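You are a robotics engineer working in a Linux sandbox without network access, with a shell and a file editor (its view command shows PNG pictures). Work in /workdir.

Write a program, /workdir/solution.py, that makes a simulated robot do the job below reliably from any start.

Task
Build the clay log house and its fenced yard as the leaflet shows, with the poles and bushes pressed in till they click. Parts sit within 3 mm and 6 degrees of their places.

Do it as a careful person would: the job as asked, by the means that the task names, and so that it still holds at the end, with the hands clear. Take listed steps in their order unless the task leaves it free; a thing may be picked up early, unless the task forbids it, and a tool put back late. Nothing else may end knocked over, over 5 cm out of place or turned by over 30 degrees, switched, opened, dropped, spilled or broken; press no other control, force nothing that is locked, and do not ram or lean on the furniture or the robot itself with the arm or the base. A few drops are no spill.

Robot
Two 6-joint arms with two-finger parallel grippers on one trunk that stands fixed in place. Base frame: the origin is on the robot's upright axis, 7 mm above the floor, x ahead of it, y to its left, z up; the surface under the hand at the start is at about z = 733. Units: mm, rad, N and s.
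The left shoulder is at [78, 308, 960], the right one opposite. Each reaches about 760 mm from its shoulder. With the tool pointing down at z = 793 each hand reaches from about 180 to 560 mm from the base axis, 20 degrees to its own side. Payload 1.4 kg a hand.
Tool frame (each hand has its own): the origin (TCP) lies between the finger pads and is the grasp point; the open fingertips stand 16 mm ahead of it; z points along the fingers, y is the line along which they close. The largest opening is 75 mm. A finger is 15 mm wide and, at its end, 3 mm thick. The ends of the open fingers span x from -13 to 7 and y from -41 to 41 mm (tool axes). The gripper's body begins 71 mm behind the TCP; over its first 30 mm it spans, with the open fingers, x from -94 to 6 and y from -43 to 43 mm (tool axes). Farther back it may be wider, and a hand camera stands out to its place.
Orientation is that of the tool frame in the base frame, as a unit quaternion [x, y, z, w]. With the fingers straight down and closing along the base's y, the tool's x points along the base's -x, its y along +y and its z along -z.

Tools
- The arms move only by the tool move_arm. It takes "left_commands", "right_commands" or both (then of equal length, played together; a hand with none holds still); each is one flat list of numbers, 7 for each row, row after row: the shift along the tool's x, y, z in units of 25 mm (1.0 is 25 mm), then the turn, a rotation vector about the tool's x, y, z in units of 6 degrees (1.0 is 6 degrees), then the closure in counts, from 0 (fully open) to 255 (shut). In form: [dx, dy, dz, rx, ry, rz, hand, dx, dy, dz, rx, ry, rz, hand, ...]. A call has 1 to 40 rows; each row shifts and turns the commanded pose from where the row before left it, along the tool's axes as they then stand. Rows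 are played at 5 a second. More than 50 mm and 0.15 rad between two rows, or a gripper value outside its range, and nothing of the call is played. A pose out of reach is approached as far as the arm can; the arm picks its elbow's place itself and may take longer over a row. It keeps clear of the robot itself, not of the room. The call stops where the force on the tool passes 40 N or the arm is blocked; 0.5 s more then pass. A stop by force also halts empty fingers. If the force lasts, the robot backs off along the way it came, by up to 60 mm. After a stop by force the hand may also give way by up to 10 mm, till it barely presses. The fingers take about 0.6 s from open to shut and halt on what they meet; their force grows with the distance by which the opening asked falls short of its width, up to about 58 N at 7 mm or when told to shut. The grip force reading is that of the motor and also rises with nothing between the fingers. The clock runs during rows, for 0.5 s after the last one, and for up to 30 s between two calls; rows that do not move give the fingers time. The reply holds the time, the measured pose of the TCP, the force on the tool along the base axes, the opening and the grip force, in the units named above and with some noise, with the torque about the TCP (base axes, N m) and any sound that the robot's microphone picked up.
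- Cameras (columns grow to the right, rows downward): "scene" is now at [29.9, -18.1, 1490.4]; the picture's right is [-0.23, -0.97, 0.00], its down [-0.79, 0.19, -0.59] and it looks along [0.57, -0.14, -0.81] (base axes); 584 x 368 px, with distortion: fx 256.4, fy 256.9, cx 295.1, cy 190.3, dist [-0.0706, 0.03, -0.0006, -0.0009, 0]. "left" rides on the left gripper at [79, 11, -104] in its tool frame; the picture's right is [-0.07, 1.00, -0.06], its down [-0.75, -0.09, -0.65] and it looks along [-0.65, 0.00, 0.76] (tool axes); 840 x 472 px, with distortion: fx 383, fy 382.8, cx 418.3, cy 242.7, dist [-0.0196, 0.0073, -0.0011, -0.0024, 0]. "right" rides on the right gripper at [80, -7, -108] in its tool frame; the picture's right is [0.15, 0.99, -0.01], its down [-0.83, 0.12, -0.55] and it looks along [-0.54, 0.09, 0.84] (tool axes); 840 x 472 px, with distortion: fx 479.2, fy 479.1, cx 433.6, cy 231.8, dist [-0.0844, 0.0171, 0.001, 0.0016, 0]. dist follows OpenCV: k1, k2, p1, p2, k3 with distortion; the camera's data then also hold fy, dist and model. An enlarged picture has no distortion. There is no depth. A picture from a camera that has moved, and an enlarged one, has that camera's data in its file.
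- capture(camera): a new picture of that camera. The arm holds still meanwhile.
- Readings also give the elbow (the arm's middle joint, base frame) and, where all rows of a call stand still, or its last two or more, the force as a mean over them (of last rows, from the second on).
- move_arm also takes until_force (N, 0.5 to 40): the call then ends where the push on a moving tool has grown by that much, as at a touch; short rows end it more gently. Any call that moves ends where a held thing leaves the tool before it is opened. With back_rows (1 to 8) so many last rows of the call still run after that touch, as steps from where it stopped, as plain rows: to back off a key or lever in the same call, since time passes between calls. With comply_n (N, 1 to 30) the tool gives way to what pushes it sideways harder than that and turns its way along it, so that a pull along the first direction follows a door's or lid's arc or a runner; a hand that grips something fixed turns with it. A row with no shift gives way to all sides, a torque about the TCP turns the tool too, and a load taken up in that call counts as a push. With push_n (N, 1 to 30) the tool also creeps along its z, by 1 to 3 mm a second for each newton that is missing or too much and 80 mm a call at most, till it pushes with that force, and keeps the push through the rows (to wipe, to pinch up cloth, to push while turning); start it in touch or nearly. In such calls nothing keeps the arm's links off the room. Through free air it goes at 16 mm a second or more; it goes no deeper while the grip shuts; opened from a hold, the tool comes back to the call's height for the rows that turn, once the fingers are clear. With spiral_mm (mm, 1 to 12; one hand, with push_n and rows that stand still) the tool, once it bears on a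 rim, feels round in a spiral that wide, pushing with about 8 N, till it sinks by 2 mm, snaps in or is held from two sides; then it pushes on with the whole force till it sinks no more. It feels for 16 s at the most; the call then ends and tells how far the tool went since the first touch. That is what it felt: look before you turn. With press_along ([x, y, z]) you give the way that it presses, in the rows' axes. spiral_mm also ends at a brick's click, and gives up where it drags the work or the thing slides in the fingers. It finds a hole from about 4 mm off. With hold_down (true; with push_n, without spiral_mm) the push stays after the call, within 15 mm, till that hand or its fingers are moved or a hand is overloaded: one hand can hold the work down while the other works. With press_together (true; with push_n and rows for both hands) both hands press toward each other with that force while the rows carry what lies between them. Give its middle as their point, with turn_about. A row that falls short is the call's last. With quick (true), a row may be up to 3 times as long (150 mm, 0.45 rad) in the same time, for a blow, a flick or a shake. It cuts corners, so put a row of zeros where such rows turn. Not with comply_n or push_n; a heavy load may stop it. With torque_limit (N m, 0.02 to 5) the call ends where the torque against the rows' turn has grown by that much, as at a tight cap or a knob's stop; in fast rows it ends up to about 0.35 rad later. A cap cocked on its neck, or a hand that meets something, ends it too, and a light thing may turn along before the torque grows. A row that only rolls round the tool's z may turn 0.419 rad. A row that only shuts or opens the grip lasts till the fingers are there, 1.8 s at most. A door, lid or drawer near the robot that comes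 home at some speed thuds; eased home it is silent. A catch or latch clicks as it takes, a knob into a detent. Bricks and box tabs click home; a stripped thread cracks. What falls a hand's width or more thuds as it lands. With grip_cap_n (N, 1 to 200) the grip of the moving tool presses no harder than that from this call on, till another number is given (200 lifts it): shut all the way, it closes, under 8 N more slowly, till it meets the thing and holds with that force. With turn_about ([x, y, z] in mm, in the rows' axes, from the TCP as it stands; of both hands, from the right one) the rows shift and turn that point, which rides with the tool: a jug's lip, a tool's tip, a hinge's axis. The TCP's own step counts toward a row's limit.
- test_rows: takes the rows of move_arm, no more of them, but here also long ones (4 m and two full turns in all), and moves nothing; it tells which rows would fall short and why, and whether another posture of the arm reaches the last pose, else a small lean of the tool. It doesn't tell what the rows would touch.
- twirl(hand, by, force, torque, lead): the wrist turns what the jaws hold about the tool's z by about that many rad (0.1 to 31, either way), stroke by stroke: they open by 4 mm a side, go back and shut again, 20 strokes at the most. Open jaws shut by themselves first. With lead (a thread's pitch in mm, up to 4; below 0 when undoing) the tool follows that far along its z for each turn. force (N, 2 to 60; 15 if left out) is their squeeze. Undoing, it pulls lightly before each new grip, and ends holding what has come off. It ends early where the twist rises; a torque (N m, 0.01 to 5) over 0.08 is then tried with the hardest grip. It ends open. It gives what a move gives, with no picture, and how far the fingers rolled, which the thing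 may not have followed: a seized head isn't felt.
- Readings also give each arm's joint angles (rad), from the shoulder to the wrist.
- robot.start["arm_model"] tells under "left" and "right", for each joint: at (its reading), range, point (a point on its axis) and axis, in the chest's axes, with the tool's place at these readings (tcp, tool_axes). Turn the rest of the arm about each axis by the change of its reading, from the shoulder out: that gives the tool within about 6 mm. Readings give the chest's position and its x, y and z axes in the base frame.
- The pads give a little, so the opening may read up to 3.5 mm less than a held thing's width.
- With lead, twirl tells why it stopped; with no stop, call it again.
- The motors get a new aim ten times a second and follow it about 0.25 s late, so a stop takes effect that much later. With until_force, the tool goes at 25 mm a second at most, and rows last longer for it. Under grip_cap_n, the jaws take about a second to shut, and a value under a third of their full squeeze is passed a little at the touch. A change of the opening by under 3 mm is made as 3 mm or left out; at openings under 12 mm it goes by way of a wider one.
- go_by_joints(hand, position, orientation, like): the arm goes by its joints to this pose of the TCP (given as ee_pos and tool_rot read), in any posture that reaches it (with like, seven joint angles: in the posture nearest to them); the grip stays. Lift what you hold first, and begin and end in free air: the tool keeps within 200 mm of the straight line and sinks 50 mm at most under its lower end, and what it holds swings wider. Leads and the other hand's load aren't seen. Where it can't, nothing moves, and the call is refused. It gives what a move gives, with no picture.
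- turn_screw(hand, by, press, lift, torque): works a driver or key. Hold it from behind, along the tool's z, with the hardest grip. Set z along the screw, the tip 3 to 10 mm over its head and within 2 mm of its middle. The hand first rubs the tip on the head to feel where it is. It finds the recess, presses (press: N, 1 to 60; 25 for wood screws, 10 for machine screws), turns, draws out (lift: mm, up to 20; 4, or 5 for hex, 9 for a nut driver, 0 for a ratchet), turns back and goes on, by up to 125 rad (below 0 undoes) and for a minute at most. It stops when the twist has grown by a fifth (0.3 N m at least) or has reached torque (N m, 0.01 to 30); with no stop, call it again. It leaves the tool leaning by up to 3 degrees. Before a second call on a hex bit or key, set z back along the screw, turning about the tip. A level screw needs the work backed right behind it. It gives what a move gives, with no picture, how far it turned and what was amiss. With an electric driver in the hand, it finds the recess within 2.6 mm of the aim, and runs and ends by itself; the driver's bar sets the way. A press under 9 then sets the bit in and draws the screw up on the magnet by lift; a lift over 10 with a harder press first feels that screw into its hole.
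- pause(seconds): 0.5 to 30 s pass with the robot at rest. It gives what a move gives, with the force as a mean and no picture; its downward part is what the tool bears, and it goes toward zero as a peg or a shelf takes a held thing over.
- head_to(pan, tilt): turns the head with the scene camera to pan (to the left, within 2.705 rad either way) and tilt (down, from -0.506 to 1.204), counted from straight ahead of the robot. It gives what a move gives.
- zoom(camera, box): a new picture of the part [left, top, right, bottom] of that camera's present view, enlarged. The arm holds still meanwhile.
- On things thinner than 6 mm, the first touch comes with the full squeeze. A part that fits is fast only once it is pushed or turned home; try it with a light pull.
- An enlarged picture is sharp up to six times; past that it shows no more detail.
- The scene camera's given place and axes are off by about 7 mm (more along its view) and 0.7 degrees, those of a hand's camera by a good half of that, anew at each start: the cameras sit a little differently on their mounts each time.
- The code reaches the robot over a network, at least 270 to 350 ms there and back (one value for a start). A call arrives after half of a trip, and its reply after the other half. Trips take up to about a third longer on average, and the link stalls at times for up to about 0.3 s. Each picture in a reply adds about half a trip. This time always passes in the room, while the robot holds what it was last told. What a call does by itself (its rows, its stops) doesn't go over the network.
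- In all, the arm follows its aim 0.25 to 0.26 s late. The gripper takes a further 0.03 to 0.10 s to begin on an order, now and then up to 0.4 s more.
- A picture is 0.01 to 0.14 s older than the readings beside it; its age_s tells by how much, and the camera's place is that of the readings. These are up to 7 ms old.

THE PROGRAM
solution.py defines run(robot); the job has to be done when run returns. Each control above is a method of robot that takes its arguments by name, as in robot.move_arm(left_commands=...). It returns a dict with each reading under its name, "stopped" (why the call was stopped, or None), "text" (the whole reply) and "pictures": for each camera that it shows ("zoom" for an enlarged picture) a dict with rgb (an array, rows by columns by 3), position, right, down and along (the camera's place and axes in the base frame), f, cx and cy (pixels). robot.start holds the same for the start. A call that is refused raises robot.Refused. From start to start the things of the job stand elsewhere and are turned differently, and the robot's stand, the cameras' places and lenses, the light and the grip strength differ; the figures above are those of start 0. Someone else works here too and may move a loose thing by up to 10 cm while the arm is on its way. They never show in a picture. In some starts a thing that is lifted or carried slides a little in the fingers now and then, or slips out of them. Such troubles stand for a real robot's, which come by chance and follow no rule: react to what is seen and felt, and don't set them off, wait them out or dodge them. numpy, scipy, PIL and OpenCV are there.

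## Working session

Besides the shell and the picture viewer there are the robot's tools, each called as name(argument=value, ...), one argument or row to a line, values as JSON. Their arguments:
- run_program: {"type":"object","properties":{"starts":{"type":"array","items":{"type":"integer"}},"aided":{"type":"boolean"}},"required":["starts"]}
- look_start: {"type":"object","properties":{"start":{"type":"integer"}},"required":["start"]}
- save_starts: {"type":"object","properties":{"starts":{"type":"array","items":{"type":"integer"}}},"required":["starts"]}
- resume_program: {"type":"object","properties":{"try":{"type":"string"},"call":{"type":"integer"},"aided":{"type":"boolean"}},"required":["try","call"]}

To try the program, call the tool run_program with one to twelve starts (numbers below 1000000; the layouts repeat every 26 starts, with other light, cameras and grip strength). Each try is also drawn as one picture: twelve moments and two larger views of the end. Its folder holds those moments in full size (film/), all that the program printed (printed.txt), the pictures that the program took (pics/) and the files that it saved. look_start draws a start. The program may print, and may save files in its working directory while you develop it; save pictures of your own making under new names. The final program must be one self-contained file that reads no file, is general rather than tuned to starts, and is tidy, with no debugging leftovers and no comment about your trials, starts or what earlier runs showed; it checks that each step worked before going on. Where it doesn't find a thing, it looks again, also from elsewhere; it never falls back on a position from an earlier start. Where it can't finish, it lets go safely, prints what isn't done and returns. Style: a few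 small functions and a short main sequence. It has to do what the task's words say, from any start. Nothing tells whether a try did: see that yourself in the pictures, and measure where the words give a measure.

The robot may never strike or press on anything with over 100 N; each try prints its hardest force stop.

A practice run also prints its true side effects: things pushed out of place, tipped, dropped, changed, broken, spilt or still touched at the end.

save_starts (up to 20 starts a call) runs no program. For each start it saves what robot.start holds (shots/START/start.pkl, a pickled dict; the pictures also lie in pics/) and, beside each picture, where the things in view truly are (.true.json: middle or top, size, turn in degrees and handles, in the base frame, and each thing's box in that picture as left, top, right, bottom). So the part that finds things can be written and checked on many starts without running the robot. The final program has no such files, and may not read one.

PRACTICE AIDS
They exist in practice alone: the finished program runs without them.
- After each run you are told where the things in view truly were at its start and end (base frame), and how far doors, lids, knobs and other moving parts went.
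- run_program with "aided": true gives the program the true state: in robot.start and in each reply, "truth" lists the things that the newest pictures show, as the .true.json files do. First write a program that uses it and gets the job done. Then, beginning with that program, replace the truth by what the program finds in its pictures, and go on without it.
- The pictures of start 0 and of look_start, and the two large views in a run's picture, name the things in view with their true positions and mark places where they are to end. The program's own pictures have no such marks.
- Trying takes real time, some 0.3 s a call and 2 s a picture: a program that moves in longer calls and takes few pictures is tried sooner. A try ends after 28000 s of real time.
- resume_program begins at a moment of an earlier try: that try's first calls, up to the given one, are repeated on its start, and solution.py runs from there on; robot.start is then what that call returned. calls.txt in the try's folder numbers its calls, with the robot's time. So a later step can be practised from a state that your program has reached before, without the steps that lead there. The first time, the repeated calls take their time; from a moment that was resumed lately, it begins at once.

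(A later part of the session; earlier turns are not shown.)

```bash
cd /workdir && wc -l src/*.py && cat src/f_survey.py
```

```text
    85 src/a_geometry.py
   179 src/b_parts.py
   250 src/c_views.py
   162 src/d_outlines.py
   285 src/e_arm.py
   258 src/f_survey.py
   387 src/g_plans.py
   297 src/h_hands.py
   138 src/i_fitting.py
   150 src/j_boards.py
   200 src/k_main.py
  2391 total

# ---------------------------------------------------------------- what lies on the table

def colour_doubt(view, thing, foot):
    """How far the colours within a thing's outline are from what they should be."""
    def area(pieces):
        return view.mask([apply(thing.pose, np.maximum(piece, (-np.inf, -np.inf, foot))) for piece in pieces])

    covered, doubts = view.cover.copy(), []
    for stuff, pieces in reversed(SHAPES[thing.kind].items()):
        colours = view.colours[cv2.erode(area(pieces), np.ones((3, 3))) > covered]
        covered |= area(pieces)
        if len(colours) < 60 * view.scale(thing.pose[:3, 3]) ** 2:
            continue
        tone, (greenest, reddest) = np.median(colours, 0), np.percentile(colours[:, 0], (3, 97))
        beside = TONES[stuff][0] if view.grass is None else (tone - view.grass)[::2]
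        doubts.append(norm(beside - np.clip(beside, *TONES[stuff])))
        if stuff == 'roses' or thing.kind == 'window wall':
            doubts.append(max(0, 0.6 - (reddest - greenest)))
        elif stuff == 'clay':
            doubts.append(max(0, (norm(colours - tone, axis=1) > 0.25).mean() - 0.08, tone[0] - greenest - 0.45))
        if thing.kind == 'doorway wall':
            gap = view.colours[area(logs(-11, 11, 0, 1, 2)) > cv2.dilate(covered, np.ones((3, 3)))]
            doubts.append(0.5 * max(0, (norm(gap - tone, axis=1) < 0.2).sum() / (len(gap) + 10) - 0.4))
    return sum(doubts or [0.3])


def verge_doubt(views, pose):
    """How far a roof half lacks the moss on its ridge and on the verge at its x, where that should show best."""
    def redness(view, pieces):
        values = view.colours[view.mask([apply(pose, piece) for piece in pieces]) > view.cover][:, 0]
        return values.mean() if len(values) else np.nan

    (ridge, *verges), contrasts = roof_moss(), [-1]
    for view in views:
        eye = unit(apply(inv(pose), view.pose[:3, 3]))
        shown = [verge for verge in verges if eye @ (0, 0.6 * np.sign(verge[0, 1]), 0.8) > 0.25]
        bare, mossy = ([verge * (-1, 1, 1) for verge in shown], shown) if shown else (roof_slopes(), [ridge])
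        contrasts.append(redness(view, bare) - redness(view, mossy))
    return max(0, 0.1 - np.nanmax(contrasts))


def face_on(views, pose):
    return max(views, key=lambda view: abs(unit(apply(inv(pose), view.pose[:3, 3]))[1]))


def knob_up(view, pose):
    """A door's pose, turned end for end if its yellow knob shows below its middle."""
    def shine(pose):
        face = 3 * np.sign(apply(inv(pose), view.pose[:3, 3])[1])
        _, green, blue = view.rgb[view.mask([apply(pose, block((-4, 4), [face], (11, 17)))]) > view.cover].T + 10.0
        return np.percentile(green - blue, 97) / np.median(green) if len(green) > 20 else 0

    turned = pose @ shift(z=18) @ turn('y', 180)
    return turned if shine(turned) > max(shine(pose) + 0.3, 0.9) else pose


def rated(views, kind, guess, spread, foot=WHOLE, trust=0):
    """How well a part suits the pictures near a guess, and the part as fitted; in wrong colours it keeps the share trust."""
    score, pose = fit(views, kind, guess, spread, foot)
    thing = Thing(kind, pose)
    doubt = colour_doubt(face_on(views, pose), thing, foot) + (verge_doubt(views, pose) if kind == 'roof half' else 0)
    return score * (trust + (1 - trust) / (1 + (doubt / 0.15) ** 2)), thing


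def paper_and_cloth(plan):
    """Marks what is as white as the leaflet, or blue, with the print between."""
    far = plan.rgb[:230, 400:1200, 2]
    white = np.median(plan.colours[:230, 400:1200][far >= np.percentile(far, 85)], 0)
    pale = (plan.colours[..., 0] < white[0] + 0.06) & (plan.colours[..., 1] > white[1] - 0.1) & (plan.cover == 0)
    pale = cv2.morphologyEx(pale.astype(np.uint8), cv2.MORPH_OPEN, np.ones((7, 7)))
    return cv2.dilate(cv2.morphologyEx(pale, cv2.MORPH_CLOSE, np.ones((81, 81))), np.ones((9, 9)))


def table_top(plan):
    """Marks the table, as far as it has the colour that it has round the boards."""
    colours, away = blur(plan.colours, 3), cv2.distanceTransform(1 - plan.cover, cv2.DIST_L2, 3)
    alike = (norm(colours - np.median(colours[abs(away - 40) < 30], 0), axis=2) < 0.09) & (away < 280)
    alike = cv2.morphologyEx(alike.astype(np.uint8), cv2.MORPH_OPEN, np.ones((15, 15))) | (away < 30)
    labels = cv2.connectedComponents(alike)[1]
    corners = cv2.convexHull(np.argwhere(labels == np.median(labels[away == 0]))[:, ::-1].astype(np.int32))
    return cv2.fillConvexPoly(np.zeros_like(plan.cover), corners, 1)


def find_room_wall(plan, height):
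    """The wall that rises at the table's left edge."""
    ahead, across = np.mgrid[-200:200:8, 370:800:2]
    best = (0.04, 800, 0)
    for slope in np.arange(-0.4, 0.4, 0.008):
        points = np.dstack([500 + ahead, np.minimum(across + slope * ahead, 795), np.full(ahead.shape, height)])
        strips = sample(plan.colours, plan.project(points))
        steps = np.percentile(norm(strips[:, 3:] - strips[:, :-3], axis=2), 20, axis=0)
        best = max(best, (steps.max(), across[0, steps.argmax() + 1], slope))
    return Thing('room wall', shift(500, best[1], height) @ turn('z', heading((1, best[2]))))


def find_rack(plan, kind, height):
    turns = range(0, 180 if kind == 'wall rack' else 360, 2)
    rough = search(plan, kind, [shift(480, 0, height) @ turn('z', yaw) for yaw in turns], 700, 3)[0][1]
    poses = [rough @ turn('z', flip + yaw / 2) for flip in (0, 180) for yaw in range(-4, 5)]
    return Thing(kind, search(plan, kind, poses, 8)[0][1])


def rack_near(view, rack):
    """A rack's pose, not far from where it is thought to be, or None."""
    score, pose = search(view, rack.kind, [rack.pose @ turn('z', yaw / 2) for yaw in range(-50, 51)], 50)[0]
    DBG(' rack', score, difference(pose, rack.pose))
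    return pose if score > 0.3 else None


def seated(plan, kind, seat, foot):
    """How well a part of this kind fills a seat in a rack, and that part. A wall may slide along its slot and lean."""
    def astray(pose):
        return abs((inv(seat) @ pose)[1, 3]) / 50

    play, spread = (16, (4, 1, 0.5, 4, 0.5, 1)) if kind in WALLS else (2, (1, 1, 0.5, 1, 1, 1))
    sights = sweep(plan, kind, [seat @ turn('x', spread[3] * lean) for lean in range(-4, 5)], play, 1.5, foot)
    score, part = rated([plan], kind, max(sights, key=lambda sight: sight[0] - astray(sight[1]))[1], spread, foot)
    return score * (1 - astray(part.pose)), part


def find_seated(plan, racks, wanted, least):
    """Those of the wanted parts that stand in the racks, with at least this score."""
    options, found = [seated(plan, kind, rack.pose @ seat, RACK_TOP + 1 - seat[2, 3])
                      for rack in racks for kinds, seat in SEATS[rack.kind] for kind in set(kinds) & set(wanted)], []
    for score, part in best_first(options):
        free = all(norm(part.pose[:3, 3] - other.pose[:3, 3]) > 35 for other in found)
        if score > least and free and [other.kind for other in found].count(part.kind) < wanted.count(part.kind):
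            found.append(part)
            DBG(' seated', part.kind, score, np.degrees(np.arccos(min(1, part.pose[2, 2]))))
    return found


def distinct(options, count):
    """The poses of the best few options that are unlike one another."""
    kept = []
    for _, pose in best_first(options):
        if len(kept) < count and all(norm(difference(pose, other)) > 22 for other in kept):
            kept.append(pose)
    return kept


def either_way(kind, poses):
    """The poses; for a roof half, whose outline hardly tells, also turned round."""
    return [pose @ turn('z', yaw) for pose in poses for yaw in ((0, 180) if kind == 'roof half' else (0,))]


def find_loose(plan, kind, rests, height):
    """The likeliest place where a part of this kind lies about in one of these poses, with its score."""
    found = []
    for x, y in product(range(250, 740, 160), range(-560, 700, 160)):
        found += search(plan, kind, [shift(x, y, height + 6) @ rest for rest in rests], 85, 2)[:2]
    return best_first(rated([plan], kind, pose, (5, 5, 6, 4, 4, 5)) for pose in either_way(kind, distinct(found, 10)))[0]


class Scene:
    """What is known of the table: the lawn with what is built on it, the racks and the parts that still wait."""

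    def __init__(self, head, hands, lawn):
        self.head, self.hands, self.lawn = head, hands, lawn
        self.height = lawn.pose[2, 3] - LAWN_THICKNESS
        self.built, self.racks, self.parts, self.table = [], [], [], 0
        self.latest, self.phantoms = None, []  # the part last dealt with; finds that a closer look has disproved
        self.setbacks, self.margin = 0, 15  # in the present step; by how many mm things should lie within reach
        self.fixtures = [Thing('table', shift(z=self.height)), Thing('trunk', np.eye(4)), Thing('neck', np.eye(4))]

    @property
    def house(self):
        dowels = [('dowel', shift(*foot)) for foot in DOWELS]
        return [self.lawn] + [Thing(kind, self.lawn.pose @ place) for kind, place in dowels + self.built]

    @property
    def things(self):
        return self.fixtures + self.house + self.racks + self.parts

    @property
    def missing(self):
        known = [kind for kind, _ in self.built] + [part.kind for part in self.parts]
        known += [hand.load.kind for hand in self.hands if hand.load]
        return list((Counter(KIT) - Counter(known)).elements())

    def support(self, points):
        """The height of the table or the board under each point."""
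        rises = [thickness * (abs(apply(inv(board.pose), points))[..., :2] < HALVES[board.kind]).all(-1)
                 for board, thickness in zip([self.lawn, *self.racks], (LAWN_THICKNESS, RACK_TOP, RACK_TOP))]
        return self.height + np.max(rises, 0)

    def paper_in(self, ground):
        """How many square mm of paper or cloth lie on a piece of ground."""
        return cv2.countNonZero(self.plan.mask([np.insert(ground[:, 0], 2, self.height, 1)]) & self.paper)

    def riders(self, board):
        return [part for part in self.parts if (abs(apply(inv(board.pose), part.middle))[:2] < HALVES[board.kind]).all()]

    def move(self, board, pose):
        """Notes that a board has gone to another place, with what is on it."""
        change = shift(z=(board.pose - pose)[2, 3]) @ upright(pose) @ inv(board.pose)
        for thing in [*self.riders(board), board]:
            thing.pose = change @ thing.pose

    def track(self, board):
        """Looks where a board is now."""
        for times in (4.5, 3):
            view = self.head.look(board.pose[:3, 3], times)
            view.hide(all_pieces(self.house + self.fixtures[1:2]))
            seen = board.seen_in(view) if board is self.lawn else rack_near(view, board)
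            if seen is not None:
                return self.move(board, seen)
        raise Lost(f'the {board.kind} is not in sight')

    def survey(self, kept=()):
        """Finds the boards anew, and the parts except these."""
        self.track(self.lawn)
        self.racks, self.parts = [], list(kept)
        self.read(self.head.plan(self.height))
        SURVEYED(self)

    def read(self, plan):
        self.fixtures[3:] = self.fixtures[3:] or [find_room_wall(plan, self.height)]
        for kind in SEATS:
            plan.hide(all_pieces(self.house + self.racks))
            self.racks.append(find_rack(plan, kind, self.height))
        plan.hide(all_pieces(self.house + self.racks))
        self.plan, self.paper = plan, paper_and_cloth(plan)
        self.table = self.table | table_top(plan)
        plan.grass = np.median(plan.colours[plan.mask(self.lawn.pieces) > plan.mask(all_pieces(self.house[1:]))], 0)
        self.gather(plan, ['roof half'], self.paper, False)
        self.parts += find_seated(plan, self.racks, self.missing, 0.25)
        self.gather(plan, STANDING, self.paper, False)
        self.gather(plan, FALLEN, self.paper, True)
        self.parts += find_seated(plan, self.racks, self.missing, 0.08)

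    def balanced(self, view):
        """The picture with the lawn's colour, which is carried over from the plan by what both show."""
        points = np.array(list(product(range(200, 750, 6), range(-700, 700, 6), [self.height])))
        own, model = [sample(some.colours, some.project(points)) for some in (view, self.plan)]
        view.grass = self.plan.grass + np.median((own - model)[sample(view.rgb, view.project(points)).any(1)], 0)
        return view

    def gather(self, plan, kinds, ignored, fallen):
        """Looks for the missing parts of these kinds anywhere in a plan, standing or fallen over."""
        for kind in kinds:
            rests = attitudes(kind, FALLEN[kind], 6) if fallen else [turn('z', yaw) for yaw in STANDING[kind]]
            while True:
                plan.hide(all_pieces(self.house[fallen:] + self.parts + self.phantoms + self.fixtures[1:2]))
                plan.cover |= ignored
                if kind not in self.missing:
                    break
                score, part = find_loose(plan, kind, rests, self.height)
                DBG(' loose', kind, fallen, score, part.middle)
                if score < (0.5 if kind in WALLS and not fallen else 0.17):
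                    break
                if kind == 'bush':
                    part.pose = shift(*(part.pose @ BALL_MIDDLE)[:3, 3] - (0, 0, 12)) @ ball_lying()
                points = np.vstack(part.pieces)
                part.pose[:3, 3] = plan.ground(part.pose[:3, 3], part.pose[2, 3] + (self.support(points) - points[:, 2]).max())
                self.parts.append(part)
```

```bash
cd /workdir && cat src/d_outlines.py
```

```text
# ---------------------------------------------------------------- finding shapes by their outlines
# Below the height called foot, along its own z, a shape is hidden in a slot or a hole.

WHOLE = -100


def outline(view, kind, pose, spacing, foot=WHOLE):
    """Points along a shape's outline in a picture, with their outward directions there and their stuff."""
    stuffs = np.array([k for k, pieces in enumerate(SHAPES[kind].values()) for _ in pieces])
    scale, points, normals, owners, hulls = view.scale(pose[:3, 3]), [], [], [], []
    for owner, corners in enumerate(pieces_of(kind, pose)):
        pixels = view.project(corners)
        order = cv2.convexHull(pixels.astype(np.float32), returnPoints=False).ravel()
        sides = pixels[np.roll(order, -1)] - pixels[order]
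        run = np.cumsum([0, *norm(sides, axis=1)])
        share, side = np.modf(np.interp(np.arange(1e-3, run[-1], spacing * scale), run, range(len(run))))
        side, outward = side.astype(int), unit(sides[:, ::-1] * (1, -1))
        start, end = corners[order[side]], corners[np.roll(order, -1)[side]]
        points.append(start + share[:, None] * (end - start))
        normals.append(outward[side])
        owners += [owner] * len(side)
        hulls.append((outward, (outward * pixels[order]).sum(1)))
    points, normals, owners = np.vstack(points), np.vstack(normals), np.array(owners)
    beside, free = view.project(points) + 0.8 * scale * normals, apply(inv(pose), points)[:, 2] > foot
    for owner, (outward, levels) in enumerate(hulls):
        free &= ((beside @ outward.T - levels).max(1) > 0.1 * scale) | (stuffs[owners] > stuffs[owner])
    return points[free], normals[free], stuffs[owners[free]]


@lru_cache(4)
def edge_field(view, shrink, pixel):
    """The direction of the edge at each pixel of the shrunken picture, as a vector at the doubled angle."""
    colours = blur(cv2.resize(view.colours, None, fx=shrink, fy=shrink, interpolation=cv2.INTER_AREA), 0.6)
    down, right = np.gradient(colours, pixel, axis=(0, 1))
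    field = np.dstack([(right ** 2 - down ** 2).sum(2), 2 * (right * down).sum(2)])
    field /= (right ** 2 + down ** 2).sum(2, keepdims=True) + 0.018 ** 2
    return field.astype(np.float32)


def sweep(view, kind, poses, reach, pixel, foot=WHOLE):
    """Slides the outline from each pose by up to so many mm; gives for each the best score, with its pose."""
    shrink = 1 / pixel / view.scale(poses[0][:3, 3])
    field, steps, found = edge_field(view, shrink, pixel).copy(), int(reach / pixel) + 1, []
    field[cv2.resize(view.cover, field.shape[1::-1]) > 0] = 0
    for pose in poses:
        points, normals, _ = outline(view, kind, pose, pixel, foot)
        pixels = (view.project(points) * shrink + (shrink - 1) / 2).round().astype(int)
        low, size = pixels.min(0), np.ptp(pixels, axis=0) + 1
        template = np.zeros((size[1], size[0], 2), np.float32)
        np.add.at(template, tuple((pixels - low).T[::-1]), np.c_[normals ** 2 @ (1, -1), 2 * normals.prod(1)])
        start = np.clip(low - steps, -size // 2, field.shape[1::-1])
        span = np.maximum(np.minimum(low + steps, field.shape[1::-1] - size // 2) - start, 2) + size
        window = cv2.warpAffine(field, np.c_[np.eye(2), -start], span.tolist(), flags=cv2.INTER_NEAREST)
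        scores = cv2.matchTemplate(window, template, cv2.TM_CCORR) / len(points)
        sight = points.mean(0) - view.pose[:3, 3]
        ray = view.ray(view.project(points.mean(0)) + (start + summit(scores) - low) / shrink)
        found.append((scores.max(), shift(*ray * (sight[2] / ray[2] if ray[2] < -0.3 else norm(sight)) - sight) @ pose))
    return found


def best_first(options):
    return sorted(options, key=lambda option: -option[0])


def search(view, kind, poses, reach, pixel=1.5, foot=WHOLE):
    return best_first(sweep(view, kind, poses, reach, pixel, foot))


def edges_near(view, kind, pose, foot, reach):
    """For each point of the visible outline, how far outside it the shape's colour ends, and how clearly."""
    scale = view.scale(pose[:3, 3])
    points, normals, stuffs = outline(view, kind, pose, 1.2, foot)
    pixels = view.project(points)
    free = sample(view.cover, pixels + normals * scale, 1) == 0
    points, normals, stuffs, pixels = points[free], normals[free], stuffs[free], pixels[free]
    if len(points) == 0:
        return points, normals, np.zeros(0), np.zeros(0)
    step = max(0.2, 0.5 / scale)
    count = int(reach / step) + 5
    offsets = step * np.arange(-count, count + 1)
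    profiles = sample(view.colours, pixels[:, None] + scale * offsets[:, None] * normals[:, None])
    unlike = np.zeros(profiles.shape[:2])
    for stuff in set(stuffs):
        own = profiles[stuffs == stuff]
        inner = own[:, abs(offsets + 1.5).argmin()]
        tones = np.array_split(inner[inner[:, 0].argsort()], 3 if list(SHAPES[kind])[stuff] == 'roses' else 1)
        unlike[stuffs == stuff] = np.min([norm(own - np.median(tone, 0), axis=2) for tone in tones if len(tone)], 0)
    rise = unlike[:, 5:-1] - unlike[:, 1:-5]
    before, top, after = rise[:, :-2], rise[:, 1:-1].clip(0), rise[:, 2:]
    clear = (top >= np.maximum(before, after)) * top / (top + 0.08) / (1 + (unlike[:, :-8] / 0.4) ** 2)
    best = np.arange(len(points)), (clear / (1 + (offsets[4:-4] / reach) ** 2)).argmax(1)
    return points, normals, offsets[4:-4][best[1]] + step * vertex(before[best], top[best], after[best]), clear[best]


def fit(views, kind, guess, spread, foot=WHOLE):
    """The pose that best suits the pictures and a guess with this spread, and how much of the outline shows."""
    pose, firmness = guess, np.diag(1.0 / np.square(spread))
    for reach in (4, 3, 2, 1.5):
        slopes, offsets, clear = [], [], []
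        for view in views:
            points, normals, gaps, strengths = edges_near(view, kind, pose, foot, reach)
            own = apply(inv(pose), points)
            moves = [view.project(apply(pose @ twist(0.01 * axis), own)) - view.project(points) for axis in np.eye(6)]
            slopes.append((moves * normals).sum(2).T / 0.01 / view.scale(pose[:3, 3]))
            offsets.append(gaps)
            clear.append(strengths)
        slopes, offsets, clear = np.vstack(slopes), np.concatenate(offsets), np.concatenate(clear)
        change, pull = np.zeros(6), firmness @ untwist(inv(pose) @ guess)
        for slack in reach * np.array([1, 0.5, 0.35, 0.35]):
            weighted = slopes.T * clear / (1 + ((offsets - slopes @ change) / slack) ** 2) ** 2 * 2
            change = np.linalg.solve(weighted @ slopes + firmness, weighted @ offsets + pull)
        pose = pose @ twist(change)
    return (clear * (abs(offsets - slopes @ change) < 1)).sum() / (len(clear) + 10), pose


def rose_hearts(view, middle, reach=28):
    """The pixels of the pale dots amid red that show within so many mm of a point, the clearest first."""
    scale, angles = view.scale(middle), np.radians(np.arange(0, 360, 30))
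    pale = blur(np.log(view.rgb[..., 2] + 20.0), 0.6 * scale)
    dots = pale - blur(pale, 1.5 * scale)
    peaks = np.argwhere(((dots == cv2.dilate(dots, np.ones((9, 9)))) & (dots > 0.06))[1:-1, 1:-1])[:, ::-1] + 1
    found = []
    for column, row in peaks[norm(peaks - view.project(middle), axis=1) < reach * scale]:
        petals = (column, row) + 1.9 * scale * np.c_[np.cos(angles), np.sin(angles)]
        redder = np.percentile(sample(view.colours, petals)[:, 0], 70) - view.colours[row, column, 0]
        darker = pale[row, column] - np.percentile(sample(pale, petals), 70)
        if redder > 0.35 and darker > 0.15:
            found.append((redder * darker, summit(dots[row - 1:row + 2, column - 1:column + 2]) + (column - 1, row - 1)))
    return np.array([pixel for _, pixel in best_first(found)]).reshape(-1, 2)


def bush_in(view, guess, spread):
    """How well a bush shows near a guess, and its pose by the pattern of its roses."""
    def pairing(ball):
        """For each rose the nearest heart, how far off that is, and how well the rose should show."""
        gaps = norm(view.project(apply(ball, ROSES))[:, None] - hearts, axis=2) / scale
        facing = unit(ROSES) @ unit(apply(inv(ball), view.pose[:3, 3]))
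        return hearts[gaps.argmin(1)], gaps.min(1), (2.5 * facing - 0.75).clip(0, 1)

    def misfits(change):
        ball = rough @ twist(change)
        misses = (view.project(apply(ball, ROSES)) - nearest).T / scale * shown * (gaps < 0.8)
        return np.r_[misses.ravel() / 0.06, (ball[:3, 3] - middle) / spread]

    middle = (guess @ BALL_MIDDLE)[:3, 3]
    scale, hearts, options = view.scale(middle), rose_hearts(view, middle)[:9], [(0, guess)]
    triples = [three for three in map(np.array, permutations(hearts, 3)) if np.ptp(three, axis=0).max() < 13 * scale]
    for three, corners in product(triples, ([0, 1, 3], [1, 2, 3], [2, 3, 4])):
        for turned, shifted in zip(*cv2.solveP3P(ROSES[corners], three, view.lens, None, cv2.SOLVEPNP_AP3P)[1:]):
            ball = view.pose @ twist(np.r_[shifted, np.degrees(turned)].ravel())
            if norm(ball[:3, 3] - middle) < 40:
                _, gaps, shown = pairing(ball)
                options.append((shown @ np.interp(gaps, (0, 1), (0.1, -0.05)), ball))
    score, rough = best_first(options)[0]
    if score < 0.2:
        return 0, guess
    nearest, gaps, shown = pairing(rough)
    pose = rough @ twist(least_squares(misfits, np.zeros(6), loss='soft_l1', f_scale=2).x)
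    axis = np.cross(guess[:3, 2], pose[:3, 2])
    tilt = unit(axis) * np.degrees(np.arctan2(norm(axis), guess[:3, 2] @ pose[:3, 2]))
    return score, nudged(guess @ BALL_MIDDLE, np.r_[pose[:3, 3] - middle, tilt]) @ inv(BALL_MIDDLE)
```

```bash
cd /workdir && cat src/a_geometry.py src/b_parts.py src/c_views.py
```

```text
"""Builds the clay log house and its fenced yard, in the leaflet's order.

The head camera finds the lawn and the parts. The lawn's speckles then serve as the target that calibrates both
arms and that ties each close picture to the work. One hand carries a part, the other watches it from the side.
Lengths are in mm, joint angles in rad, other angles in degrees. Poses are 4 x 4 matrices.
"""
from collections import Counter, namedtuple
from contextlib import suppress
from functools import cached_property, lru_cache
from itertools import chain, permutations, product

import cv2
import numpy as np
from numpy.linalg import inv, norm
from scipy.optimize import least_squares
from scipy.spatial.transform import Rotation


class Trouble(Exception):
    """A step did not work out."""


class Lost(Trouble):
    """Something is not where it was thought to be."""


class Stuck(Trouble):
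    """The arms have no way to do a step."""


# ---------------------------------------------------------------- poses

def shift(x=0.0, y=0.0, z=0.0):
    pose = np.eye(4)
    pose[:3, 3] = x, y, z
    return pose


def turn(axis, degrees):
    i, j = {'x': (1, 2), 'y': (2, 0), 'z': (0, 1)}[axis]
    pose, angle = np.eye(4), np.radians(degrees)
    pose[i, i] = pose[j, j] = np.cos(angle)
    pose[j, i], pose[i, j] = np.sin(angle), -np.sin(angle)
    return pose


def twist(vector):
    """The pose that a shift and a rotation vector stand for."""
    pose = shift(*vector[:3])
    pose[:3, :3] = cv2.Rodrigues(np.radians(vector[3:6]))[0]
    return pose


def untwist(pose):
    return np.r_[pose[:3, 3], np.degrees(Rotation.from_matrix(pose[:3, :3]).as_rotvec())]


def apply(pose, points):
    return np.asarray(points, float) @ pose[:3, :3].T + pose[:3, 3]


def nudged(pose, vector):
    """The pose, shifted and turned about its own origin along the outer axes."""
    return shift(*pose[:3, 3]) @ twist(vector) @ shift(*-pose[:3, 3]) @ pose


def difference(pose, other):
    """The nudge that takes other to pose."""
    return np.r_[pose[:3, 3] - other[:3, 3], untwist(pose @ inv(other))[3:]]


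def heading(vector):
    return np.degrees(np.arctan2(vector[1], vector[0]))


def upright(pose):
    return shift(*pose[:3, 3]) @ turn('z', heading(pose[:, 0]))


def unit(vectors):
    return vectors / np.maximum(norm(vectors, axis=-1, keepdims=True), 1e-9)


DOWN = turn('y', 180)


# ---------------------------------------------------------------- the parts
# A shape is a list of convex pieces, each given by its corner points. A part's x runs along it, its y through it
# and its z upward, from the middle of the face on which it sits.

def rod(start, end, radius, cap, flat=1.0):
    """A bar along x or z with rounded ends; flat narrows it across y."""
    start, end = np.array(start, float), np.array(end, float)
    along, angles = unit(end - start), np.radians(np.arange(0, 360, 22.5))
    ring = radius * (np.outer(np.cos(angles), (0, 1, 0)) + flat * np.outer(np.sin(angles), np.cross(along, (0, 1, 0))))
    return np.vstack([tip + sign * along * cap * inset + ring * (1 - cap / radius * lack)
                      for tip, sign in ((start, 1), (end, -1)) for inset, lack in ((0, 0.8), (0.3, 0.27), (0.85, 0))])


def block(xs, ys, zs):
    return np.array(list(product(xs, ys, zs)), float)


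def prism(outline, half):
    return np.array([(x, y, z) for x, z in outline for y in (-half, half)], float)


def logs(start, end, *courses):
    return [rod((start, 0, 9 * k + 4.5), (end, 0, 9 * k + 4.5), 5.5, 3.8, 0.85) for k in courses]


def peg(x, length):
    return rod((x, 0, -length), (x, 0, 2), 3, 1.8)


def fence(half, pickets):
    return ([rod((x, 0, 0), (x, 0, 31), 4.5, 3) for x in (-half, half)]
            + [rod((x, 0, 3.5), (x, 0, 27.5), 3.2, 2.8) for x in pickets]
            + [rod((-half, 0, z), (half, 0, z), 1.8, 1) for z in (10.5, 21.5)])


def gable_top():
    return ([prism([(side * 52, 27), (side * 5.5, 62.5), (side * 5.5, 27)], 5.1) for side in (-1, 1)]
            + [block((-6, 6), (-5, 5), (27, 56))])


def roof_slopes():
    outline = np.array([(60.6, 0), (63, 3.3), (0, 51), (0, 45.7)])
    return [prism(outline * (side, 1), 25)[:, [1, 0, 2]] for side in (-1, 1)]


def roof_moss():
    outline = np.array([(59, 6), (60.5, 8), (5, 49.5), (5, 46.5)])
    verges = [prism(outline * (side, 1), 2.5)[:, [1, 0, 2]] + (22.5, 0, 0) for side in (-1, 1)]
    return [np.vstack([block((-25, 25), (-6, 6), (48, 60)), block((-23, 23), (-4, 4), (62.3,))]), *verges]


def directions(count):
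    """Unit vectors, spread evenly from straight up to straight down."""
    up, around = np.linspace(1, -1, count), 2.39996 * np.arange(count)
    return np.c_[np.sqrt(1 - up ** 2) * np.cos(around), np.sqrt(1 - up ** 2) * np.sin(around), up]


def patch(x, y, half_x, half_y):
    return block((x - half_x, x + half_x), (y - half_y, y + half_y), (RACK_TOP,))


RACK_TOP, LAWN_THICKNESS = 14, 18
HALVES = {'lawn': (95, 100), 'wall rack': (140, 120), 'yard rack': (140, 120)}
BALL_MIDDLE = shift(z=10.8)
ROSES = np.array([apply(turn('z', 30 * k) @ turn('y', slope), (0, 0, 11.38))
                  for k, slope in enumerate([0] + [47.3, 88.6] * 6)])
SLOTS = list(product((-68, 68), (-87, -29, 29, 87)))
WALLS = ('lower side wall', 'window wall', 'plain end wall', 'doorway wall', 'gable')
SHAPES = {  # pieces by their stuff; later ones show in front of earlier ones
    'lower side wall': {'clay': logs(-43, 43, 0, 1, 2) + logs(-27, 27, 3)},
    'window wall': {'clay': logs(-43, 43, 0, 1) + logs(-27, 27, 2)},
    'plain end wall': {'clay': logs(-36, 36, 0, 1, 2) + logs(-52, 52, 3)},
    'doorway wall': {'clay': logs(-36, -11, 0, 1, 2) + logs(11, 36, 0, 1, 2) + logs(-52, 52, 3)},
    'gable': {'clay': logs(-36, 36, 0, 1) + logs(-52, 52, 2) + gable_top()},
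    'door': {'dark': [block((-10, 10), (-3, 3), (-8, 26))]},
    'short fence': {'wood': [peg(-19, 8), peg(19, 8)], 'fence': fence(19, [0])},
    'long fence': {'wood': [peg(-36, 8), peg(36, 8)], 'fence': fence(36, [-12, 12])},
    'pole': {'wood': [peg(0, 7)], 'dark': [rod((0, 0, 0), (0, 0, 42), 6, 2.5), rod((0, 0, 40), (0, 0, 60), 6, 4)],
             'fence': [rod((0, 0, 41.5), (0, 0, 48.5), 6.7, 1)]},
    'bush': {'wood': [peg(0, 7)], 'roses': [apply(BALL_MIDDLE, 11.7 * directions(200))]},
    'beam': {'wood': [rod((-47.5, 0, 5), (47.5, 0, 5), 5, 1)]},
    'roof half': {'tile': roof_slopes(), 'moss': roof_moss()},
    'wall rack': {'wood': [patch(0, 0, 140, 120)], 'dark': [patch(x, y, 53, 6.2) for x, y in SLOTS]},
    'yard rack': {'wood': [patch(0, 0, 140, 120)],
                  'dark': [patch(78.5, -37.5, 49, 3), patch(25.5, -91.5, 3, 3), patch(90.5, -91.5, 3, 3)]},
    'lawn': {'moss': [block((-95, 95), (-100, 100), (-LAWN_THICKNESS, 0))]},
    'dowel': {'wood': [rod((0, 0, 0), (0, 0, 60), 2, 2)]},
    'table': {'wood': [block((0, 1000), (-900, 900), (-300, 0))]},
    'trunk': {'dark': [block((-100, 165), (-415, 415), (700, 897))]},
    'neck': {'dark': [block((-100, 60), (-70, 70), (897, 1500))]},
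    'room wall': {'paint': [block((-700, 700), (0, 500), (-500, 900))]},
}
SHAPES['upturned bush'] = dict(reversed(SHAPES['bush'].items()))
TONES = {  # least and most redness and brightness, beside the lawn's
    'clay': ((0.7, -0.35), (1.3, 0)), 'fence': ((0.55, -0.2), (1.1, 0.3)), 'dark': ((0.45, -0.6), (1, -0.15)),
    'wood': ((0.35, -0.05), (0.75, 0.3)), 'tile': ((0.45, -0.3), (1, 0.1)), 'moss': ((-0.2, -0.2), (0.15, 0.1)),
    'roses': ((0, -0.2), (1.1, 0.15))}
SEATS = {  # where parts stand in the racks
    'wall rack': [(WALLS, shift(x, y, 5)) for x, y in SLOTS],
    'yard rack': [((kind,), shift(x, y, RACK_TOP)) for kind, xs, y in (
        ('long fence', (-85, 20), 15.5), ('door', (108,), 15.5), ('short fence', (-102, -24.5), -39),
        ('pole', (-99, -44), -91.5)) for x in xs],
}


def pair(x, y, z=0, yaw=0):
    return [shift(side * x, y, z) @ turn('z', yaw) for side in (-1, 1)]


STEPS = [  # the leaflet's steps: each part with its place on the lawn
    [('lower side wall', place) for place in pair(42, 38, 0, 90)],
    [('door', shift(0, 5))],
    [('doorway wall', shift(0, 5)), ('plain end wall', shift(0, 71))],
    [('short fence', place) for place in pair(43, -86)] + [('long fence', place) for place in pair(82, -12, 0, 90)],
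    [('bush', place) for place in pair(42, -48)] + [('pole', place) for place in pair(82, 84)],
    [('window wall', place) for place in pair(42, 38, 36, 90)],
    [('gable', shift(0, y, 36)) for y in (5, 71)],
    [('beam', shift(0, 38, 92) @ turn('z', 90))],
    [('roof half', shift(0, 38 + side * 25.7, 57) @ turn('z', side * 90)) for side in (-1, 1)],
]
KIT = [kind for step in STEPS for kind, _ in step]
STANDING = {  # what stays up on a flat top, with the turns in which to look for it
    'roof half': range(0, 360, 8), **dict.fromkeys(WALLS, range(0, 180, 4)), 'beam': range(0, 180, 3), 'bush': [0]}
FALLEN = {  # the pitches and rolls in which a part comes to rest on a flat top
    **dict.fromkeys(KIT, ((0, 90),)), **dict.fromkeys(('door', *WALLS), ((0, 0), (0, 90))),
    'roof half': ((0, 0), (-90, 0), (90, 0), (0, -137), (0, 137)), 'pole': ((90, 0),), 'beam': ((0, 0),), 'bush': ((51, 0),)}


def ball_lying(tilt=51):
    """The pose of a bush on the ground; at the least tilt its peg touches too."""
    return shift(z=12) @ turn('y', tilt) @ inv(BALL_MIDDLE)


def pieces_of(kind, pose):
    return [apply(pose, piece) for pieces in SHAPES[kind].values() for piece in pieces]


@lru_cache(None)
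def marks(kind):
    """Points spread over a part."""
    points = np.hstack([np.linspace(piece, piece.mean(0), 6) for piece in pieces_of(kind, np.eye(4))]).reshape(-1, 3)
    chosen, distances = [], 1000 - points[:, 2]
    while distances.max() > 9:
        chosen.append(points[distances.argmax()])
        distances = np.minimum(distances, norm(points - chosen[-1], axis=1))
    return np.array(chosen)


def grounded(kind, pose):
    """The pose, shifted so that the part touches the ground with its middle over the origin."""
    return shift(*-apply(pose, marks(kind).mean(0))[:2], -np.vstack(pieces_of(kind, pose))[:, 2].min()) @ pose


def attitudes(kind, tilts, step):
    """Poses of a part on the ground at these pitches and rolls, turned all round."""
    rests = [grounded(kind, turn('y', pitch) @ turn('x', roll)) for pitch, roll in tilts]
    return [turn('z', yaw) @ rest for rest in rests for yaw in range(0, 360, 45 if kind == 'bush' else step)]


class Thing:
    def __init__(self, kind, pose):
        self.kind, self.pose = kind, pose

    @property
    def pieces(self):
        return pieces_of(self.kind, self.pose)

    @property
    def points(self):
        return apply(self.pose, marks(self.kind))

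    @property
    def middle(self):
        return self.points.mean(0)


def all_pieces(things):
    return [piece for thing in things for piece in thing.pieces]

# ---------------------------------------------------------------- pictures

class View:
    """A picture without distortion, with its lens matrix and its camera's pose."""

    def __init__(self, rgb, lens, pose):
        self.rgb, self.lens, self.pose = rgb, lens, pose
        self.cover = self.grass = None  # what hides the thing sought; the lawn's colour in this picture's light

    @cached_property
    def colours(self):
        """Redness, blueness and, with less weight, brightness; shade changes them little."""
        return np.log(blur(self.rgb, 0.6) + 12) @ np.float32([[1, -1, 0], [0, -0.7, 0.7], [0.15, 0.2, 0.05]]).T

    def mask(self, pieces):
        image = np.zeros(self.rgb.shape[:2], np.uint8)
        for piece in pieces:
            if apply(inv(self.pose), piece)[:, 2].min() > 5:
                cv2.fillConvexPoly(image, cv2.convexHull(self.project(piece).round().astype(np.int32)), 1)
        return image

    def hide(self, pieces):
        """Marks what other things take up of the picture."""
        self.cover = cv2.dilate(self.mask(pieces), np.ones((5, 5)))

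    def project(self, points):
        rays = apply(inv(self.pose), points) @ self.lens.T
        return rays[..., :2] / np.maximum(rays[..., 2:], 5)

    def ray(self, pixels):
        pixels = np.asarray(pixels, float)
        return unit(np.insert(pixels, 2, 1, -1) @ inv(self.lens).T @ self.pose[:3, :3].T)

    def ground(self, point, height):
        """Where the line of sight through a point comes to a height."""
        sight = point - self.pose[:3, 3]
        return point + sight * (height - point[2]) / sight[2]

    def scale(self, point):
        """Pixels to the mm at a point."""
        return self.lens[0, 0] / max(apply(inv(self.pose), point)[2], 20)

    def flat(self, plane, half, step):
        """The picture laid onto a square of a plane, and the map from there to its own pixels."""
        grid = [[step, 0, -half], [0, step, -half], [0, 0, 1]]
        mapping = self.lens @ (inv(self.pose) @ plane)[:3, [0, 1, 3]] @ grid
        size = round(2 * half / step) + 1
        flags = cv2.INTER_LINEAR | cv2.WARP_INVERSE_MAP
        return cv2.warpPerspective(self.rgb, mapping, (size, size), flags=flags), mapping

    def locate(self, points, pixels, guess, level):
        """The pose, near a guess, of a board whose points show at these pixels; it lies about like the pose level."""
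        def misfits(change):
            pose = guess @ twist(change)
            return np.r_[(self.project(apply(pose, points)) - pixels).ravel(), 100 * pose[:3, 2] @ level[:3, :2]]

        return guess @ twist(least_squares(misfits, np.zeros(6), loss='soft_l1').x)


def as_view(picture):
    pose = shift(*picture['position'])
    pose[:3, :3] = Rotation.from_matrix(np.c_[picture['right'], picture['down'], picture['along']]).as_matrix()
    lens = np.array([[picture['f'], 0, picture['cx']], [0, picture['f'], picture['cy']], [0, 0, 1]])
    return View(picture['rgb'], lens, pose)


def enlarge(robot, camera, whole, point, times):
    """A new picture round a point, so many times larger than the camera's whole view."""
    size = np.array(robot.start['pictures'][camera]['rgb'].shape[1::-1])
    half = size / 2 / np.clip(times, 1, 6)
    middle = np.clip(whole.project(point), half, size - half)
    box = np.r_[middle - half, middle + half].round(2).tolist()
    return as_view(robot.zoom(camera=camera, box=box)['pictures']['zoom'])


def blur(image, sigma):
    return cv2.GaussianBlur(image.astype(np.float32), (0, 0), sigma)


def sample(image, pixels, outside=0):
    pixels = np.asarray(pixels, np.float32)
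    values = cv2.remap(image, pixels.reshape(len(pixels), -1, 2), None, cv2.INTER_LINEAR, borderValue=outside)
    return values.reshape(pixels.shape[:-1] + image.shape[2:])


def summit(scores):
    """Column and row of the highest score, to a fraction of a pixel."""
    inner = scores[1:-1, 1:-1]
    row, column = np.add(np.unravel_index(inner.argmax(), inner.shape), 1)
    before, top, after = np.c_[scores[row, column - 1:column + 2], scores[row - 1:row + 2, column]]
    return [column, row] + vertex(before, top, after)


def vertex(before, top, after):
    return np.clip((before - after) / (2 * np.minimum(before - 2 * top + after, -1e-6)), -1, 1)


def through(mapping, pixels):
    return cv2.perspectiveTransform(np.array([pixels], float), mapping)[0]


class Head:
    """The scene camera."""

    def __init__(self, robot, pan):
        self.robot, self.correction = robot, np.eye(4)
        robot.head_to(pan=pan, tilt=1.05)
        self.whole = self.overview()

    def overview(self):
        rows, columns = self.robot.start['pictures']['scene']['rgb'].shape[:2]
        return as_view(self.robot.zoom(camera='scene', box=[0, 0, columns, rows])['pictures']['zoom'])

    def look(self, point, times):
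        view = enlarge(self.robot, 'scene', self.whole, point, times)
        view.pose = self.correction @ view.pose
        return view

    def plan(self, height):
        whole = self.overview()
        whole.pose = self.correction @ whole.pose
        return plan_of(whole, lambda point: self.look(point, 4), height)


def plan_of(whole, look, height):
    """The table as if a camera looked straight down on it, at 1 mm a pixel, pieced together from enlarged pictures."""
    x, y, z = whole.pose[:3, 3]
    lens = np.array([[z - height, 0, 800 - y], [0, z - height, 880 - x], [0, 0, 1]])
    plan = View(None, lens, shift(x, y, z) @ turn('z', 90) @ DOWN)
    wide, _ = repaint(whole, plan)
    plan.rgb, best = wide.copy(), 0
    for point in product((270, 500, 720), (-520, -160, 200, 560), [height]):
        if sample(wide, plan.project([point])).any():
            tile, margin = repaint(look(point), plan)
            tile = np.dstack([matched(tile[..., k], wide[..., k], margin > 8) for k in range(3)])
            plan.rgb[margin > best] = tile[margin > best]
            best = np.maximum(best, margin)
    return plan


def repaint(view, plan):
    """A picture turned into the plan's, and how far each pixel lies from its border."""
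    mapping = view.lens @ view.pose[:3, :3].T @ plan.pose[:3, :3] @ inv(plan.lens)
    margin = cv2.distanceTransform(np.pad(np.ones(np.subtract(view.rgb.shape[:2], 4), np.uint8), 2), cv2.DIST_C, 3)
    flags = cv2.INTER_LINEAR | cv2.WARP_INVERSE_MAP
    return [cv2.warpPerspective(image, mapping, (1520, 730), flags=flags) for image in (view.rgb, margin)]


def matched(channel, model, where):
    """A colour channel, exposed like the model's."""
    gain = np.median((model[where] + 1.0) / (channel[where] + 1.0))
    return np.clip(channel * gain, 0, 255).astype(np.uint8)


# ---------------------------------------------------------------- the lawn

HOLES = np.array([(side * x, y, 0.0) for side in (-1, 1)
                  for x, y in ((62, -86), (24, -86), (82, -48), (42, -48), (82, 24), (82, 84))])
STONES = np.array([(1.5, -88, 0), (-1.5, -66, 0), (1.5, -44, 0), (-1.5, -22, 0)])
DOWELS = np.array([(x, y, 0.0) for x in (-42, 42) for y in (5, 71)])
GRAIN = 0.4  # mm a pixel in maps of the lawn


def speckles(rgb):
    light = np.log(rgb[..., :2].sum(2) + 20.0)
    return np.clip(blur(light, 0.8) - blur(light, 3), -0.15, 0.15)


def spot_lawn(view):
    """Roughly where the lawn's top is: the greenest square, with its stones to the front."""
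    plane, half, step = shift(450, 0, 755), 400, 2
    rgb = view.flat(plane, half, step)[0] + 10.0
    green = blur(np.log(rgb[..., 1] / rgb[..., 0]) + 0.3 * np.log(rgb[..., 1] / rgb[..., 2]), 1.5)
    _, level, _, (column, row) = cv2.minMaxLoc(cv2.blur(green, (75, 75)))
    mask = (green > (level + np.median(green)) / 2).astype(np.uint8)
    labels = cv2.connectedComponents(cv2.morphologyEx(mask, cv2.MORPH_OPEN, np.ones((9, 9))))[1]
    counts = np.bincount(labels[max(row - 30, 0):row + 30, max(column - 30, 0):column + 30].ravel(), minlength=2)
    middle, size, angle = cv2.minAreaRect(np.argwhere(labels == counts[1:].argmax() + 1)[:, ::-1])
    if not 160 < step * min(size) <= step * max(size) < 250:
        raise Trouble('the lawn is not in sight')
    poses = [plane @ shift(*np.multiply(middle, step) - half) @ turn('z', angle + k) for k in (0, 90, 180, 270)]
    spots = [((apply(inv(plane) @ pose, STONES) + half) / step).round().astype(int) for pose in poses]
    return poses[np.argmin([green[at[:, 1], at[:, 0]].mean() for at in spots])]


class Lawn(Thing):
    """The lawn's pose, and the pattern of its grass by which any picture of it is located."""

    def __init__(self, head):
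        super().__init__('lawn', spot_lawn(head.whole))
        view = head.look(self.pose[:3, 3], 5.5)
        self.pose = spot_lawn(view)
        for reach in (20, 6, 3):
            self.pose = self.by_holes(view, reach)
        self.pattern = speckles(view.flat(self.pose, 100, GRAIN)[0])

    def by_holes(self, view, reach):
        rgb, mapping = view.flat(self.pose, 120, GRAIN)
        shade = np.clip(rgb[..., 1] / cv2.medianBlur(rgb[..., 1], 51).clip(1), 0.45, 0.9).astype(np.float32)
        hole = blur(np.hypot(*np.mgrid[-14:15, -14:15]) > 3.35 / GRAIN, 1)
        scores = cv2.matchTemplate(shade, hole, cv2.TM_CCOEFF_NORMED)
        corners = ((HOLES[:, :2] + 120) / GRAIN).round().astype(int) - 14 - reach
        found = [summit(scores[j:j + 2 * reach + 1, i:i + 2 * reach + 1]) + (i + 14, j + 14) for i, j in corners]
        pose = self.agreed(view, HOLES, found, mapping, self.pose, 3, 7)
        if pose is None:
            raise Trouble("the lawn's holes are not in sight")
        return pose

    def agreed(self, view, points, found, mapping, guess, slack, quorum):
        """The pose on which most of the matches agree, or None."""
        if len(points) < quorum:
            return None
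        points, found = np.array(points, float), np.array(found, float)
        good = cv2.findHomography(points[:, :2] / GRAIN, found, cv2.RANSAC, slack, maxIters=5000)[1].ravel() > 0
        if good.sum() < quorum or np.linalg.eigvalsh(np.cov(points[good, :2].T))[0] < 40:
            return None
        return view.locate(points[good], through(mapping, found[good]), guess, self.pose)

    def by_patches(self, view, guess, reach, slack):
        rgb, mapping = view.flat(guess, 100 + reach * GRAIN, GRAIN)
        seen, points, found = speckles(rgb), [], []
        for j, i in product(range(6, 464, 19), range(18, 452, 18)):
            patch = self.pattern[j:j + 33, i:i + 33]
            scores = cv2.matchTemplate(seen[j:j + 33 + 2 * reach, i:i + 33 + 2 * reach], patch, cv2.TM_CCOEFF_NORMED)
            if patch.std() > 0.015 and 0.55 < scores[1:-1, 1:-1].max() < 0.999:
                points.append(((i + 16) * GRAIN - 100, (j + 16) * GRAIN - 100, 0))
                found.append(summit(scores) + (i + 16, j + 16))
        return self.agreed(view, points, found, mapping, guess, slack, 16)

    def by_keypoints(self, view):
        rgb, mapping = view.flat(self.pose, 260, GRAIN)
        sift = cv2.SIFT_create(8000)
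        (known, marks), (seen, candidates) = [sift.detectAndCompute((128 + 800 * image).astype(np.uint8), None)
                                              for image in (self.pattern, speckles(rgb))]
        if len(seen) < 20:
            return None
        pairs = [a for a, b in cv2.BFMatcher().knnMatch(marks, candidates, 2) if a.distance < 0.8 * b.distance]
        points = [(*np.multiply(known[pair.queryIdx].pt, GRAIN) - 100, 0) for pair in pairs]
        return self.agreed(view, points, [seen[pair.trainIdx].pt for pair in pairs], mapping, self.pose, 4, 10)

    def seen_in(self, view):
        """The lawn's pose as this picture has it, or None."""
        pose = self.by_patches(view, self.pose, 20, 2)
        if pose is None:
            pose = self.by_keypoints(view)
        for reach, slack in ((8, 2), (3, 1)):
            pose = None if pose is None else self.by_patches(view, pose, reach, slack)
        return pose
```

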